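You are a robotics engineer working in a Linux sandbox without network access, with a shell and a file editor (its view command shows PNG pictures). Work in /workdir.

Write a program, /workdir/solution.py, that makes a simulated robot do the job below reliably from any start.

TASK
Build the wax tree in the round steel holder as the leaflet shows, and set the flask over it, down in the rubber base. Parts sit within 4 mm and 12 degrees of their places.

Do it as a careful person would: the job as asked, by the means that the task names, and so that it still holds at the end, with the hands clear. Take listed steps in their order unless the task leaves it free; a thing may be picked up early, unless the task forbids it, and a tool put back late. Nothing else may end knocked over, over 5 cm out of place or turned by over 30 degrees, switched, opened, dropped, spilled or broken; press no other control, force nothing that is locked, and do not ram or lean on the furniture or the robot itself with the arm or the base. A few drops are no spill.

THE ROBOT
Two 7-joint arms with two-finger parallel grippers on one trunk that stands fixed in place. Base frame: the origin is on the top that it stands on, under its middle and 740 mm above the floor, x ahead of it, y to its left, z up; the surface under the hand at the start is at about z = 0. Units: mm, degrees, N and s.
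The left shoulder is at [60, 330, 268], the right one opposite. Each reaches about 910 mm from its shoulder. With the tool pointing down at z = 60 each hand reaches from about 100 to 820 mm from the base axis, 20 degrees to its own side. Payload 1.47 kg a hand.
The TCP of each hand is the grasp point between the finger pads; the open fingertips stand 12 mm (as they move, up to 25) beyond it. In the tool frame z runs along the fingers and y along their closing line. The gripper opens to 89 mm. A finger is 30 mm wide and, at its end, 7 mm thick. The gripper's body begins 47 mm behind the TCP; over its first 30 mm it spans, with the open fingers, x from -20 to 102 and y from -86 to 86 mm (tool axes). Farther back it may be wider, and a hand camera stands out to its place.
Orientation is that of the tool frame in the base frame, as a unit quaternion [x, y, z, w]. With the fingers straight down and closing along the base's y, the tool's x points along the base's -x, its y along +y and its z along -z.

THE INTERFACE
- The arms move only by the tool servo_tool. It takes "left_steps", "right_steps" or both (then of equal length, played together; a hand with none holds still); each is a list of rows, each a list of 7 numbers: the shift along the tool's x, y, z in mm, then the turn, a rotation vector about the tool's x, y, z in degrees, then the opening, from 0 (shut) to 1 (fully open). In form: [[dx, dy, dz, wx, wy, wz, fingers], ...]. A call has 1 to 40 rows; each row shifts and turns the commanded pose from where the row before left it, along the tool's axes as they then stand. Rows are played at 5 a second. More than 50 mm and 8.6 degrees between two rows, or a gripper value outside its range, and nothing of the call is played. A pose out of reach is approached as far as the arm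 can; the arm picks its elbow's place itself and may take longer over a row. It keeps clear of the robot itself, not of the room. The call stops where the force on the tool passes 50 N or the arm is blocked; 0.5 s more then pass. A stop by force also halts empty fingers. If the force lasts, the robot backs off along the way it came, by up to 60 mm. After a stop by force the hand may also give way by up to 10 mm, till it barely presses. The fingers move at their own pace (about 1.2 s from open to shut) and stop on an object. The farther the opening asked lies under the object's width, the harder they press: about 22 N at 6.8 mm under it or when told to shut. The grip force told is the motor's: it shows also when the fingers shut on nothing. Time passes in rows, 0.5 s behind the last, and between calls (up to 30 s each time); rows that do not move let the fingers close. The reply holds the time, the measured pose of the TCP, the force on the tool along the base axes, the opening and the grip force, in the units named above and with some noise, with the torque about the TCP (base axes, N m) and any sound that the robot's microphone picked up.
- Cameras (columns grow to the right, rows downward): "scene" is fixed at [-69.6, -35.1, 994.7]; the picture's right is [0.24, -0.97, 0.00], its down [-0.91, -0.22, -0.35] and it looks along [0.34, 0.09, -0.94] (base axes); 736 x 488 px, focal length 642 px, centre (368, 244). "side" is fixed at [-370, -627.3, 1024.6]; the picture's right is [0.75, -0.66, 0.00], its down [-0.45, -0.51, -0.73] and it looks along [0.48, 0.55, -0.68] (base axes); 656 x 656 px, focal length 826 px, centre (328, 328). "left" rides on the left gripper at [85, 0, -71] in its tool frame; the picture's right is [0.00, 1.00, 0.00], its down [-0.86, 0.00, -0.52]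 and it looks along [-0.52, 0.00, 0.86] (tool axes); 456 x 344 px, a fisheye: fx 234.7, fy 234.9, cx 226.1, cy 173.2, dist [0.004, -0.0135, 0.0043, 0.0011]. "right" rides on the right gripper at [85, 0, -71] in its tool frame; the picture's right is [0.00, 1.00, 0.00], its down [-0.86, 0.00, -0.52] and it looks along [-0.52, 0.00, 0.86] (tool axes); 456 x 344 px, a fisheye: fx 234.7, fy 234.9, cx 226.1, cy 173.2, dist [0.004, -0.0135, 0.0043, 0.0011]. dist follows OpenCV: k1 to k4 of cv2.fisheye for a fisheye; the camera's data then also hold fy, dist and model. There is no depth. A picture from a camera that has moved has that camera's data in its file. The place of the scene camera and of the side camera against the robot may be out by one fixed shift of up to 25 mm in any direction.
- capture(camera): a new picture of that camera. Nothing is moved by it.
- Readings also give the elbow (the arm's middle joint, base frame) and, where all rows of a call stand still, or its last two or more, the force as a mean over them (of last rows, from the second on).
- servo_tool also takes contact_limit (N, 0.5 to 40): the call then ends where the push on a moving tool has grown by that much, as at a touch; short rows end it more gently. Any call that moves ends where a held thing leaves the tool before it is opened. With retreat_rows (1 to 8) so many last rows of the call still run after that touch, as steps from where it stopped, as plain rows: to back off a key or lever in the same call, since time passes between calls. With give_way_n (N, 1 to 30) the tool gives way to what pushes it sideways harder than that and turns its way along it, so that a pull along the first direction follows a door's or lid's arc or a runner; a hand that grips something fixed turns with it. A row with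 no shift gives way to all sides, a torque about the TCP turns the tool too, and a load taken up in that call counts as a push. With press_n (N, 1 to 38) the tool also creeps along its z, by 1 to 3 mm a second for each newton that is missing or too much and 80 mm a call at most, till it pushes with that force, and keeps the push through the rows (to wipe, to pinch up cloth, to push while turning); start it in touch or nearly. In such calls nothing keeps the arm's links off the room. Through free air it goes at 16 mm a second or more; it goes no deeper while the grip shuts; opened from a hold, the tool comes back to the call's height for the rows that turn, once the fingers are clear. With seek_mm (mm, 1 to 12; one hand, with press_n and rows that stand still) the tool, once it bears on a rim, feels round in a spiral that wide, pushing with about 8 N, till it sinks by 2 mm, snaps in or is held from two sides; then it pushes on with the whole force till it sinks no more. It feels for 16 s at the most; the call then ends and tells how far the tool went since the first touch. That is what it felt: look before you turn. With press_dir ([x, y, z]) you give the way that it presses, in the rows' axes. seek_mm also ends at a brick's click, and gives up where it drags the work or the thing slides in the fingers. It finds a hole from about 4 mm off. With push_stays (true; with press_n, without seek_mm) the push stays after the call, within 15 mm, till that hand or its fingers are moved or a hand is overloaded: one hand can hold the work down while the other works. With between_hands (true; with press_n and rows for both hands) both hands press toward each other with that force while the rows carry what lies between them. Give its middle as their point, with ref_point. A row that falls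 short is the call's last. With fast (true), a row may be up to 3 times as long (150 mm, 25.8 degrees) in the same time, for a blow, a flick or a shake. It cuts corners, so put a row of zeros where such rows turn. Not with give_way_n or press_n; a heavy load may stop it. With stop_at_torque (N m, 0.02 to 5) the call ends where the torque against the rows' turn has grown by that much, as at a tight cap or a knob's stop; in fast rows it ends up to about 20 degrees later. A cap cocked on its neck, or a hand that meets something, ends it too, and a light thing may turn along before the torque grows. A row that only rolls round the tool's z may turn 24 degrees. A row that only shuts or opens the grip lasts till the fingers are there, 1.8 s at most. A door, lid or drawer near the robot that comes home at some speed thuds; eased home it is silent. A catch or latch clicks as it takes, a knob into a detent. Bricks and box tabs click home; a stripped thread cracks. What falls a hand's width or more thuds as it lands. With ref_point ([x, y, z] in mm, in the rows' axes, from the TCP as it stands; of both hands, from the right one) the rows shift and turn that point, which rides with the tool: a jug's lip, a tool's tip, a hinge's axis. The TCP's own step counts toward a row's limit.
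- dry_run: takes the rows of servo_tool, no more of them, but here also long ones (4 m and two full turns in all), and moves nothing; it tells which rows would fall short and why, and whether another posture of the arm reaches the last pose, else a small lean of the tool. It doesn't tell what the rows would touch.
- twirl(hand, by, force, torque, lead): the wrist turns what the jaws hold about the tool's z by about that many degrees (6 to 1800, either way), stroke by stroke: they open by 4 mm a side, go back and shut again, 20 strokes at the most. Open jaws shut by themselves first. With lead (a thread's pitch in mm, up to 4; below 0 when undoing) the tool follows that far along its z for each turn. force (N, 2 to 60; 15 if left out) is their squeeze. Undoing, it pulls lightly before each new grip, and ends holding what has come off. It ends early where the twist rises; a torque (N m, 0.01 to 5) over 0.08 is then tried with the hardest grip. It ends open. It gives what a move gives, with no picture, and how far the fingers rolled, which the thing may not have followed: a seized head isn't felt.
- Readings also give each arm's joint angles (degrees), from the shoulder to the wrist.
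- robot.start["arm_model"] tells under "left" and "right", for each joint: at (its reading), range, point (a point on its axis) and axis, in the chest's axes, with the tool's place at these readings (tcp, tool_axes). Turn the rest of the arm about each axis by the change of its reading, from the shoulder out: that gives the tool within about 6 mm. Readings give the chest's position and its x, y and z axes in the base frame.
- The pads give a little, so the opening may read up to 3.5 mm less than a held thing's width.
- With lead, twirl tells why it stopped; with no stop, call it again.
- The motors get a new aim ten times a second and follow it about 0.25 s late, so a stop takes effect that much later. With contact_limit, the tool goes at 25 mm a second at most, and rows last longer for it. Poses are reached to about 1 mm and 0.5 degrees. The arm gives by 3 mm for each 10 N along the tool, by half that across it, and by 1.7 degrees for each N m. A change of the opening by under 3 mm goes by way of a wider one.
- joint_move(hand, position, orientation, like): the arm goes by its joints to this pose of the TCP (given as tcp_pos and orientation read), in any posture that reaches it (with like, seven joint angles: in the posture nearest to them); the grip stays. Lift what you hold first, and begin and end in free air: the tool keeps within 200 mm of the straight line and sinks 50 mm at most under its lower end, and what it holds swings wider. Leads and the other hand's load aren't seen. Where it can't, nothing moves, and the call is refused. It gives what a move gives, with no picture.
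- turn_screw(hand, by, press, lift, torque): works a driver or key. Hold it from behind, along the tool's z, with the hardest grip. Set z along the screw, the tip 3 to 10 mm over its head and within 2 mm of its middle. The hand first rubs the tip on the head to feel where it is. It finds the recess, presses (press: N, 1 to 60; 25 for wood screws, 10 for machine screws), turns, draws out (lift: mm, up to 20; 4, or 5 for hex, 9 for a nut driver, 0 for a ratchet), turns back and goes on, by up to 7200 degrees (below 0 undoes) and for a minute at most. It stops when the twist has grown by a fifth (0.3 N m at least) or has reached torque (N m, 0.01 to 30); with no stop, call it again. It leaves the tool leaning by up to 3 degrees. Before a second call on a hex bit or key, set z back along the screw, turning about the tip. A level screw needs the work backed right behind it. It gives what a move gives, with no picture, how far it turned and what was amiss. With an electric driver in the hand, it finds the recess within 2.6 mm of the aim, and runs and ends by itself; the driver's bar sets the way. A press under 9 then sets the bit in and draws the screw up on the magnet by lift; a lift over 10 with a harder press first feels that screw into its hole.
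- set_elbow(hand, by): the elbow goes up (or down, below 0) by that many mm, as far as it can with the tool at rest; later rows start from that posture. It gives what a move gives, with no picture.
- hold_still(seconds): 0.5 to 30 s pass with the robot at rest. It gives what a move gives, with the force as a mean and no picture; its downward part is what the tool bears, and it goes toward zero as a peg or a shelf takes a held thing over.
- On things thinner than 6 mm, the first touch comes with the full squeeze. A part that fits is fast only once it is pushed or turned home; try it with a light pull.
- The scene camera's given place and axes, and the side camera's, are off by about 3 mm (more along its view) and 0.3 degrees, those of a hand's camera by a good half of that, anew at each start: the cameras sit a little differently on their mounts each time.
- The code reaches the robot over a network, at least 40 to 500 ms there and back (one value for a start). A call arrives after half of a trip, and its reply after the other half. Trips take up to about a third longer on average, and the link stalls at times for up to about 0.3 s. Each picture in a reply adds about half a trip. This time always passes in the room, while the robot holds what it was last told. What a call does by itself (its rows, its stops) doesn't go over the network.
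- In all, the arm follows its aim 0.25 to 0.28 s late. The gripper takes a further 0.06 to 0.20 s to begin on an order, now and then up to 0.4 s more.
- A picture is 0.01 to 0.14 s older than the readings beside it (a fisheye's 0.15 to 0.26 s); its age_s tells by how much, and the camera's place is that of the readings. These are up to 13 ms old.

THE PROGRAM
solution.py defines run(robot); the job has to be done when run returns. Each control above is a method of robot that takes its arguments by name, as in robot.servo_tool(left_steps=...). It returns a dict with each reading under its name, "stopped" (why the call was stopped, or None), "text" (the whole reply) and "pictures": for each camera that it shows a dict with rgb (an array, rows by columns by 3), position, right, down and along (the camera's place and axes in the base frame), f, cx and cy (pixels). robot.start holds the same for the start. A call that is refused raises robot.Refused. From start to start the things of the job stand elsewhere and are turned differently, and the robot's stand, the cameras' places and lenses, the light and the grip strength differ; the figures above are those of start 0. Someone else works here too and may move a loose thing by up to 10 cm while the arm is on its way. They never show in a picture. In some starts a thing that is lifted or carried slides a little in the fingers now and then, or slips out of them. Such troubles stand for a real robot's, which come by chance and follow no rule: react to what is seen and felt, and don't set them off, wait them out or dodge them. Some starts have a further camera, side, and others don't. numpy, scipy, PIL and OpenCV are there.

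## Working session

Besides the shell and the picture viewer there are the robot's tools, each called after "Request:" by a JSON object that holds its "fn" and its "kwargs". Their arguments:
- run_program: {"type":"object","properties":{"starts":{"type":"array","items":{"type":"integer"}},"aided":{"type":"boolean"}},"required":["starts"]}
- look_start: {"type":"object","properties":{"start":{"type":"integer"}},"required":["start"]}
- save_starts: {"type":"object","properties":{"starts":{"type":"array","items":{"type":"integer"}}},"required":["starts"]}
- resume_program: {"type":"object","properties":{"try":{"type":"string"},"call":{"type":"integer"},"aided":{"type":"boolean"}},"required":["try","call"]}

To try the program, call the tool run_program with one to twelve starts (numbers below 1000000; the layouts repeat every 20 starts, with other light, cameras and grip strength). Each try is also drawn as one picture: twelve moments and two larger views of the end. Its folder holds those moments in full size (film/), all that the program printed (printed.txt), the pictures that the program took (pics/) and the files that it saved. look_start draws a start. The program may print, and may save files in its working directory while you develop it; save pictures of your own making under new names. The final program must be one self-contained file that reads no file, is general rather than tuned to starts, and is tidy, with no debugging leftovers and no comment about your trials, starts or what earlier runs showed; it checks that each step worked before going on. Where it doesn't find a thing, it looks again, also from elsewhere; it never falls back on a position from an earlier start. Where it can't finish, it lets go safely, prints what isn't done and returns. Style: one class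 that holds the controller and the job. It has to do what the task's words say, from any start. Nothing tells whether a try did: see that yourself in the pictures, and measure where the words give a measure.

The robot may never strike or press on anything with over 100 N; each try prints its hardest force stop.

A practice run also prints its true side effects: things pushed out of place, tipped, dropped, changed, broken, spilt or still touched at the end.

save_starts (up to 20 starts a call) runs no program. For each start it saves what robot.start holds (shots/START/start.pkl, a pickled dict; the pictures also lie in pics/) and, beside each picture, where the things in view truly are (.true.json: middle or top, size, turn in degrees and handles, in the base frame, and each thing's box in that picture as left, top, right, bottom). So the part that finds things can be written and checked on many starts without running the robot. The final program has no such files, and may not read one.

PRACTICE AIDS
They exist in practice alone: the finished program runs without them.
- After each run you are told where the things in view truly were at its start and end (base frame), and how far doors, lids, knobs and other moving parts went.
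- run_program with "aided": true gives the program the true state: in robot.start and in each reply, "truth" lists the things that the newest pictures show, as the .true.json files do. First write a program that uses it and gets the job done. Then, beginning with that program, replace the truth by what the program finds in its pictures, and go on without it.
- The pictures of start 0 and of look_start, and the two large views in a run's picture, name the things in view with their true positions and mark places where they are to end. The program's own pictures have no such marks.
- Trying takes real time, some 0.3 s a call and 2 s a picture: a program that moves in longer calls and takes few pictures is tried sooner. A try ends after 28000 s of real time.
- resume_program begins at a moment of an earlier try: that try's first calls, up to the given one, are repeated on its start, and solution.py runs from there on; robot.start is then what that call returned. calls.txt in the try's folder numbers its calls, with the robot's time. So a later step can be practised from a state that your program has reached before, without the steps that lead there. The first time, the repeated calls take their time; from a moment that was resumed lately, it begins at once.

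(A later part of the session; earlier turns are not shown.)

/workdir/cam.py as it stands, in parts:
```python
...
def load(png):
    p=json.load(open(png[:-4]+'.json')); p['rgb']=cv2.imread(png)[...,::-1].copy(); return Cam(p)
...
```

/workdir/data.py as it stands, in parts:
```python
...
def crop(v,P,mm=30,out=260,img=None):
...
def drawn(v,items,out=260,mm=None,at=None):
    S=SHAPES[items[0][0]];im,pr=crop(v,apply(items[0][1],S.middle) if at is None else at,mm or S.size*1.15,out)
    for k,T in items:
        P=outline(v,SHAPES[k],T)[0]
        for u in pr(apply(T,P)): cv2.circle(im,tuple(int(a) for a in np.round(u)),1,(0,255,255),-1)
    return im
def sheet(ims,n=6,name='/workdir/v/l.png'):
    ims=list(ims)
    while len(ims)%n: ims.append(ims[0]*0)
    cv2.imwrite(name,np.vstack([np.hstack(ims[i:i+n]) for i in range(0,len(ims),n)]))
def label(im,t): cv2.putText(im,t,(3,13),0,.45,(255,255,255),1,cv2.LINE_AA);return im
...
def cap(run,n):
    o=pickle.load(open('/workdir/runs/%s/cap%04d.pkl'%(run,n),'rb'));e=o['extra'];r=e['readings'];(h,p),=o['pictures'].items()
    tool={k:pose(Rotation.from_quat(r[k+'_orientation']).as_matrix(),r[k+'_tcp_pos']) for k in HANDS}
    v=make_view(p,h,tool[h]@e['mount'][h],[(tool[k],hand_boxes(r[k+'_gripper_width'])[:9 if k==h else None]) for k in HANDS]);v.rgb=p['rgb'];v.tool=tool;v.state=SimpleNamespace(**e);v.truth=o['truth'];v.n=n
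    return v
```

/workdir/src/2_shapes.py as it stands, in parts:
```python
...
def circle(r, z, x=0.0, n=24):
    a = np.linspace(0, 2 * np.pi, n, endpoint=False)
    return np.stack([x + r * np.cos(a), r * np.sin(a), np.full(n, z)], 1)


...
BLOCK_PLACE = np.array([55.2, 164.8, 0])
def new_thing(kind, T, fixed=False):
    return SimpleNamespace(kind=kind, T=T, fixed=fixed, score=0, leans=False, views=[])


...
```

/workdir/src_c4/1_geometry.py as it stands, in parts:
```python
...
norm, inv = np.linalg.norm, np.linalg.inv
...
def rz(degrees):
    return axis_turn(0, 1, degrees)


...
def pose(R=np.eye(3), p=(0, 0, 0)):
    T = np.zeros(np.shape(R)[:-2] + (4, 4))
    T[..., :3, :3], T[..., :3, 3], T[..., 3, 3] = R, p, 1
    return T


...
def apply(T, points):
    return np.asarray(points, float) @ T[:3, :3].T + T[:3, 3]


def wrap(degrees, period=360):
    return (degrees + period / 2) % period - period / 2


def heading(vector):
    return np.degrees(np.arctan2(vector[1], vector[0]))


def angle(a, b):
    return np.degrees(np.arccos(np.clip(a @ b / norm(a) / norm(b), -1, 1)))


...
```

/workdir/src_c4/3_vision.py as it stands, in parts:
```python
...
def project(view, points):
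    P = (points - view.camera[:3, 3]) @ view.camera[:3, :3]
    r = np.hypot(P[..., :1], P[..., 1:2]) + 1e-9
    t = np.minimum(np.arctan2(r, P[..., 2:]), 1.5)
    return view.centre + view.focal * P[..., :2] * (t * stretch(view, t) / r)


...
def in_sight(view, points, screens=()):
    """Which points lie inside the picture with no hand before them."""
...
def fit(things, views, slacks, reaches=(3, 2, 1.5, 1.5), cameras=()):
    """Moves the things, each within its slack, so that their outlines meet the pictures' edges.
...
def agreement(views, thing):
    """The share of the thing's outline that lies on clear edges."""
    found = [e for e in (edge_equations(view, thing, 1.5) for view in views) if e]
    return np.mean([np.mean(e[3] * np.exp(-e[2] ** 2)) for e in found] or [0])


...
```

```bash
cd /workdir; cat > t16.py <<'EOF'
exec(open('data.py').read())
ims=[]
for run in ('014_start14','014_start0','014_start1'):
    L=[]
    for f in sorted(glob.glob('runs/%s/cap*.pkl'%run)):
        v=cap(run,int(f[-8:-4]))
        if not any(t.kind=='block' for t in v.state.things): continue
        P=v.state.holder+BLOCK_PLACE+14*Z
        if in_sight(v,P+np.array([[0,0,0],[0,50,0],[0,-50,0]])).all(): L.append((norm(P-v.camera[:3,3]),v,P))
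    L.sort(key=lambda a:a[0])
    for d,v,P in L[:2]:
        im=drawn(v,[('block',pose(p=P-14*Z))],out=420,mm=70);ims.append(label(im,'%s %d d%.0f'%(run,v.n,d)))
sheet(ims,3)
EOF
python t16.py; python - <<'EOF'
import json
t=json.load(open('/workdir/shots/0/pics/000_scene.true.json')) if __import__('os').path.exists('/workdir/shots/0/pics/000_scene.true.json') else None
print([ (x['name']) for x in (t['things'] if isinstance(t,dict) else t)] if t else None)
EOF
```

```text
['rubber sprue base', 'short wax trunk', 'wax runner', 'green signet pattern', 'green signet pattern', 'green signet pattern', 'green signet pattern', 'green signet pattern', 'long wax trunk', 'wax runner', 'blue band pattern', 'blue band pattern', 'blue band pattern', 'blue band pattern', 'blue band pattern', 'purple heart pattern']
```

View /workdir/v/l.png

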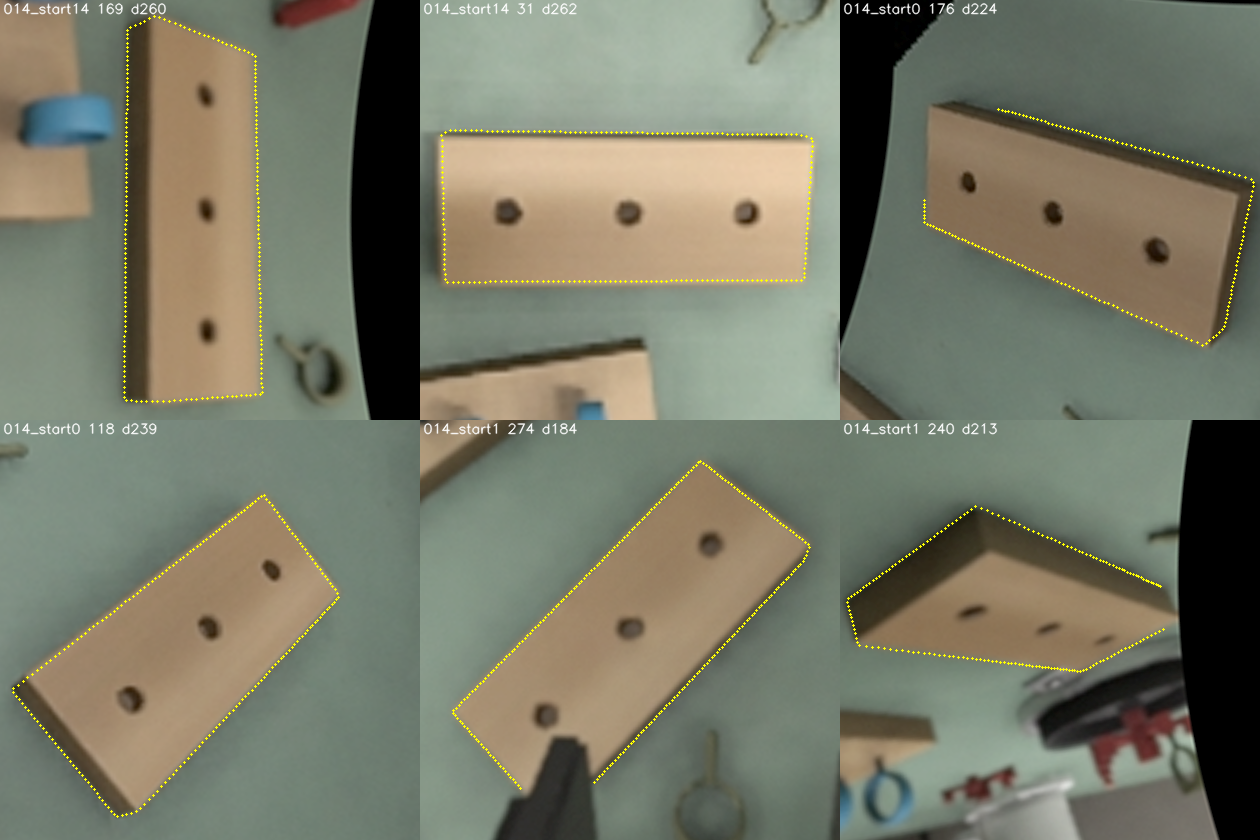

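```bash
cd /workdir; cat > t16.py <<'EOF'
exec(open('data.py').read())
ims=[]
for run in ('014_start14','014_start0','014_start1'):
    L=[]
    for f in sorted(glob.glob('runs/%s/cap*.pkl'%run)):
        v=cap(run,int(f[-8:-4]))
        R=[t for t in v.state.things if t.kind=='rack']
        if not R: continue
        T=R[0].T;P=apply(T,14.2*Z)
        if in_sight(v,apply(T,[[0,0,14],[0,80,14],[0,-80,14]])).all(): L.append((norm(P-v.camera[:3,3])*(1+2*norm((P-v.camera[:3,3])[:2])/250),v,T))
    L.sort(key=lambda a:a[0])
    for d,v,T in L[:1]:
        gx,gy=np.meshgrid(np.arange(-110,110,.2),np.arange(-45,45,.2))
        uv=project(v,apply(T,np.stack([gy,gx,0*gx+14.2],-1))).astype(np.float32)
        im=cv2.remap(v.rgb[...,::-1].copy(),uv[...,0],uv[...,1],cv2.INTER_CUBIC)
        for a in (-20,20):
            for b in range(-80,81,40): cv2.drawMarker(im,(int((b+110)*5),int((a+45)*5)),(0,255,255),0,6)
        ims.append(label(im,'%s %d d%.0f'%(run,v.n,d)))
        print([apply(inv(T),t.T[:3,3]).round(1) for t in v.state.things if t.kind=='band'],[round(heading((inv(T)@t.T)[:,0])) for t in v.state.things if t.kind=='band'])
sheet(ims[:2],1)
for s in range(20):
    det=pickle.load(open('v/det%d.pkl'%s,'rb'));T=[t for t in det if t.kind=='rack'][0].T;H=[t for t in det if t.kind=='holder'][0].T
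    B=np.array([apply(inv(T),t.T[:3,3]) for t in det if t.kind=='band'])
    print(s,T[:2,3].round(),round(heading(T[:,0])),'H',H[:2,3].round(),B[:,0].round(),B[:,2].round().max())
EOF
python t16.py
```

```text
[array([20.1, 79.9,  6.3]), array([21.7, 40. ,  6.3]), array([23. ,  0.1,  6.3]), array([ 24.5, -81.7,   6.3]), array([ 24. , -39.8,   6.3])] [0, 1, 2, 2, 2]
[array([-18.1,  37.9,   6.3]), array([-18.2,  -2.1,   6.3]), array([-15.4,  80.8,   6.3]), array([-18.2, -41.9,   6.3]), array([-18.2, -82.3,   6.3])] [0, 0, 4, 0, -180]
[array([-29.3, -73.7,   6.3]), array([-29.3, -33.7,   6.3]), array([-29.3,   6.3,   6.3]), array([-28.4,  46.3,   6.3]), array([-28.3,  86.1,   6.3])] [-1, 2, 1, -176, -178]
0 [203. 146.] 174 H [336. -69.] [-20. -20. -20. -20. -21.] 6.0
1 [258. 141.] 172 H [338. -70.] [-23. -21. -21. -21. -21.] 6.0
2 [197. 131.] 32 H [337. -67.] [20. 20. 20. 20. 20.] 6.0
3 [287. 133.] 3 H [339. -73.] [20. 20. 20. 20. 20.] 6.0
4 [139.  64.] 161 H [239. -71.] [-20. -20. -20. -20. -20.] 6.0
5 [196. 149.] -2 H [240. -68.] [22. 21. 22. 21. 20.] 6.0
6 [235. 192.] 1 H [289. -20.] [19. 21. 20. 19. 18.] 6.0
7 [279. 176.] 175 H [337. -21.] [-23. -22. -22. -21. -21.] 6.0
8 [280. 237.] 0 H [335.  32.] [23. 23. 23. 23. 23.] 6.0
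9 [299. 184.] 2 H [339. -18.] [20. 20. 19. 20. 19.] 6.0
10 [293. 238.] 1 H [335.  30.] [24. 24. 24. 24. 24.] 6.0
11 [232. 186.] -1 H [285. -22.] [21. 21. 21. 21. 22.] 6.0
12 [236. 204.] 142 H [337.  32.] [-23. -20. -22. -21. -21.] 6.0
13 [224. 219.] -1 H [285. -20.] [23. 20. 21. 22. 21.] 6.0
14 [288. 184.] 5 H [337. -68.] [17. 19. 21. 25. 23.] 6.0
15 [186. 181.] 10 H [288. -20.] [21. 21. 21. 21. 21.] 6.0
16 [234. 134.] 1 H [288. -68.] [19. 20. 18. 21. 22.] 6.0
17 [292. 149.] 1 H [337. -69.] [22. 22. 23. 22. 23.] 6.0
18 [157.  90.] 168 H [336. -69.] [-19. -19. -20. -19. -18.] 6.0
19 [203. 249.] -2 H [239.  30.] [20. 20. 20. 20. 20.] 6.0
```

View /workdir/v/l.png

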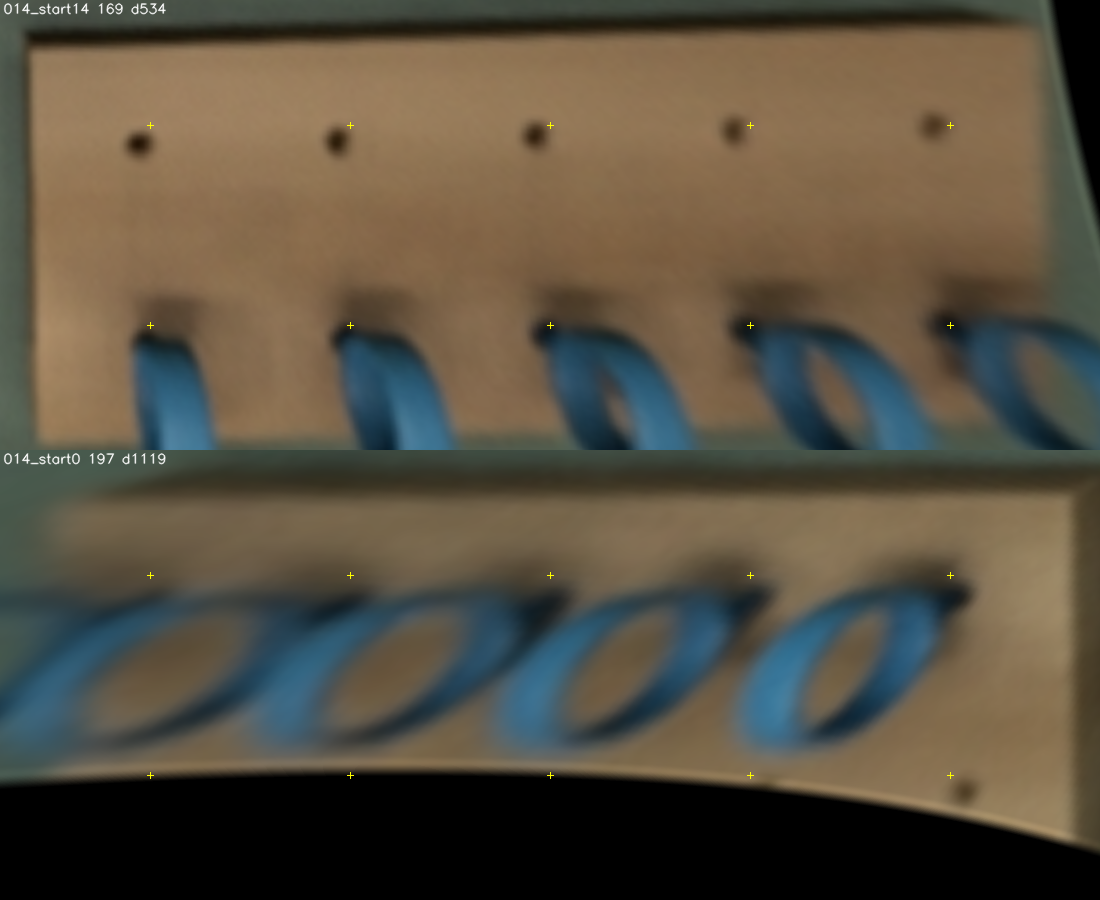

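```bash
cd /workdir; cat > t16.py <<'EOF'
exec(open('data.py').read())
ims=[]
for run in ('014_start14','014_start1'):
    V=[]
    for f in sorted(glob.glob('runs/%s/cap*.pkl'%run)):
        v=cap(run,int(f[-8:-4]))
        if 'lower runner' not in v.state.tree: continue
        T=v.state.tree['lower runner'].T
        if norm(T[:3,3]-v.camera[:3,3])<240 and in_sight(v,T[None,:3,3]).all(): V.append(v)
    for v in V[:4]:
        T=v.state.tree['lower runner'].T;T=pose(T[:3,:3],[*v.state.holder[:2],32.2])
        im,pr=crop(v,apply(T,6*Z),45,330)
        for u in pr(apply(T,[rz(a)@[29,0,10.6] for a in range(0,360,72)]+[[0,0,18]])): cv2.circle(im,tuple(int(a) for a in np.round(u)),1,(0,255,255),-1)
        ims.append(label(im,'%s %d d%.0f'%(run,v.n,norm(T[:3,3]-v.camera[:3,3]))))
sheet(ims,4)
EOF
python t16.py
```

```text
(no output)
```

View /workdir/v/l.png

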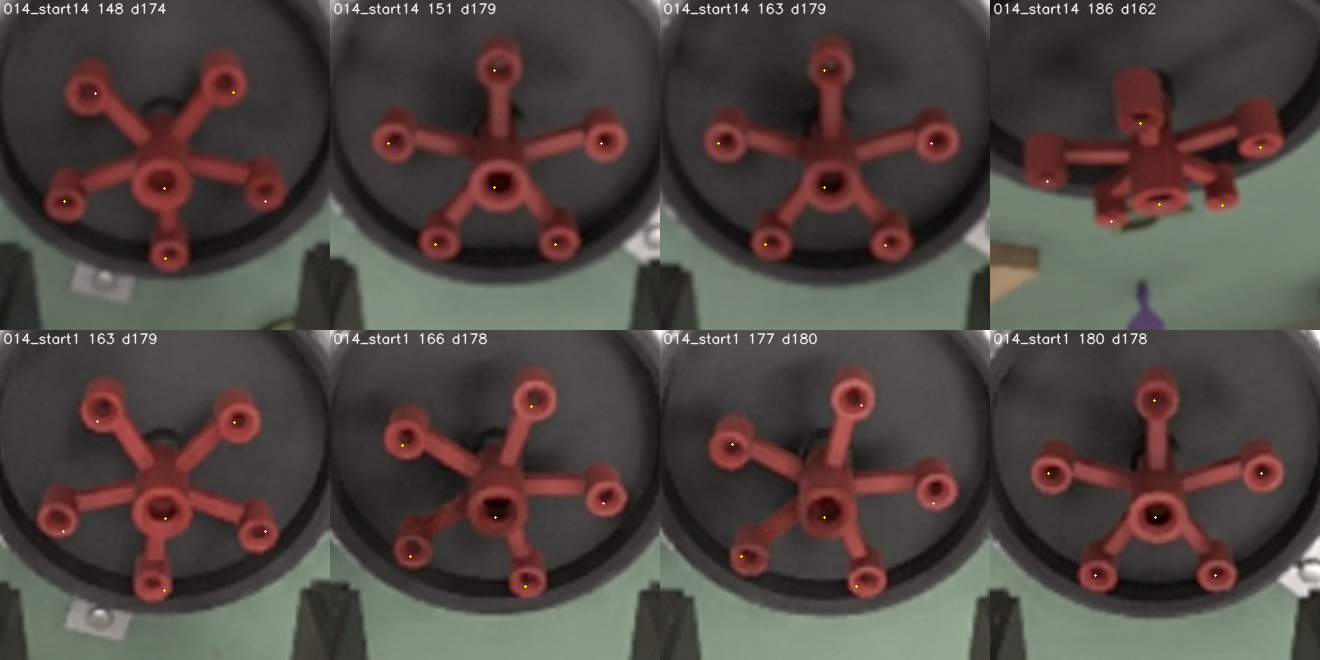

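```bash
cd /workdir; cat > t17.py <<'EOF'
exec(open('data.py').read())
for run,ns in (('014_start14',(148,151)),('014_start14',(163,186)),('014_start1',(163,166)),('014_start1',(177,180))):
    V=[cap(run,n) for n in ns];H=V[0].state.holder
    T0=V[1].state.tree['lower runner'].T;T0=pose(T0[:3,:3],[*H[:2],32.2])
    out=[]
    for vs,sl in (([V[0]],[2,2,.01,.01,.01,6]),([V[1]],[2,2,.01,.01,.01,6]),(V,[2,2,2,.01,.01,6]),(V,[2,2,2,4,4,6]),([V[0]],[1,1,.3,6,6,6])):
        t=new_thing('runner',T0);fit([t],vs,[sl],(3,2,1.5,1.5))
        out.append('%s y%.1f t%.1f a%.2f'%((t.T[:3,3]-H).round(2),wrap(heading(t.T[:,0]),72),angle(t.T[:3,2],Z),agreement(vs,t)))
    b=[]
    for v in V:
        t=new_thing('base',pose(p=H+4*Z));fit([t],[v],[[2,2,.01,.01,.01,.01]],(3,2,1.5,1.5));b.append((t.T[:2,3]-H[:2]).round(2))
    print(run,ns,[v.hand for v in V],[round(heading(v.camera[:,2])) for v in V],'base',b,'\n  '+'\n  '.join(out))
EOF
python t17.py
```

```text
014_start14 (148, 151) ['right', 'right'] [108, -140] base [array([ 0.82, -1.3 ]), array([1.71, 0.17])] 
  [ 0.78 -0.19 32.19] y-31.9 t0.0 a0.74
  [ 0.81 -1.06 32.19] y-31.9 t0.0 a0.61
  [ 0.99 -0.69 32.87] y-31.9 t0.0 a0.66
  [ 1.02 -0.72 32.88] y-31.9 t0.5 a0.66
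  [ 0.81 -0.28 32.26] y-32.0 t0.5 a0.74
014_start14 (163, 186) ['right', 'right'] [-144, 128] base [array([1.64, 0.1 ]), array([-1.42,  0.88])] 
  [ 0.93 -1.54 32.19] y-35.9 t0.0 a0.62
  [ 0.69 -0.8  32.19] y-35.8 t0.0 a0.57
  [ 1.26 -1.35 32.79] y-35.8 t0.0 a0.60
  [ 1.3  -1.39 32.78] y-35.7 t0.7 a0.61
  [ 0.98 -1.58 32.25] y-35.8 t0.5 a0.63
014_start1 (163, 166) ['right', 'right'] [108, 157] base [array([ 0.87, -1.11]), array([ 1.38, -0.95])] 
  [ 1.09 -0.76 32.18] y30.9 t0.0 a0.77
  [ 0.97 -1.17 32.18] y30.8 t0.0 a0.73
  [ 1.24 -1.19 32.78] y30.8 t0.0 a0.75
  [ 1.27 -1.22 32.81] y30.8 t0.4 a0.75
  [ 1.09 -0.78 32.22] y30.9 t0.1 a0.77
014_start1 (177, 180) ['right', 'right'] [162, -139] base [array([ 1.43, -0.83]), array([ 0.24, -0.48])] 
  [ 0.47 -0.87 32.18] y-30.9 t0.0 a0.71
  [ 0.03 -0.89 32.18] y-30.8 t0.0 a0.61
  [ 0.24 -0.87 32.15] y-30.9 t0.0 a0.65
  [ 0.2  -0.9  32.13] y-30.9 t0.4 a0.65
  [ 0.52 -0.87 32.28] y-30.9 t0.0 a0.71
```

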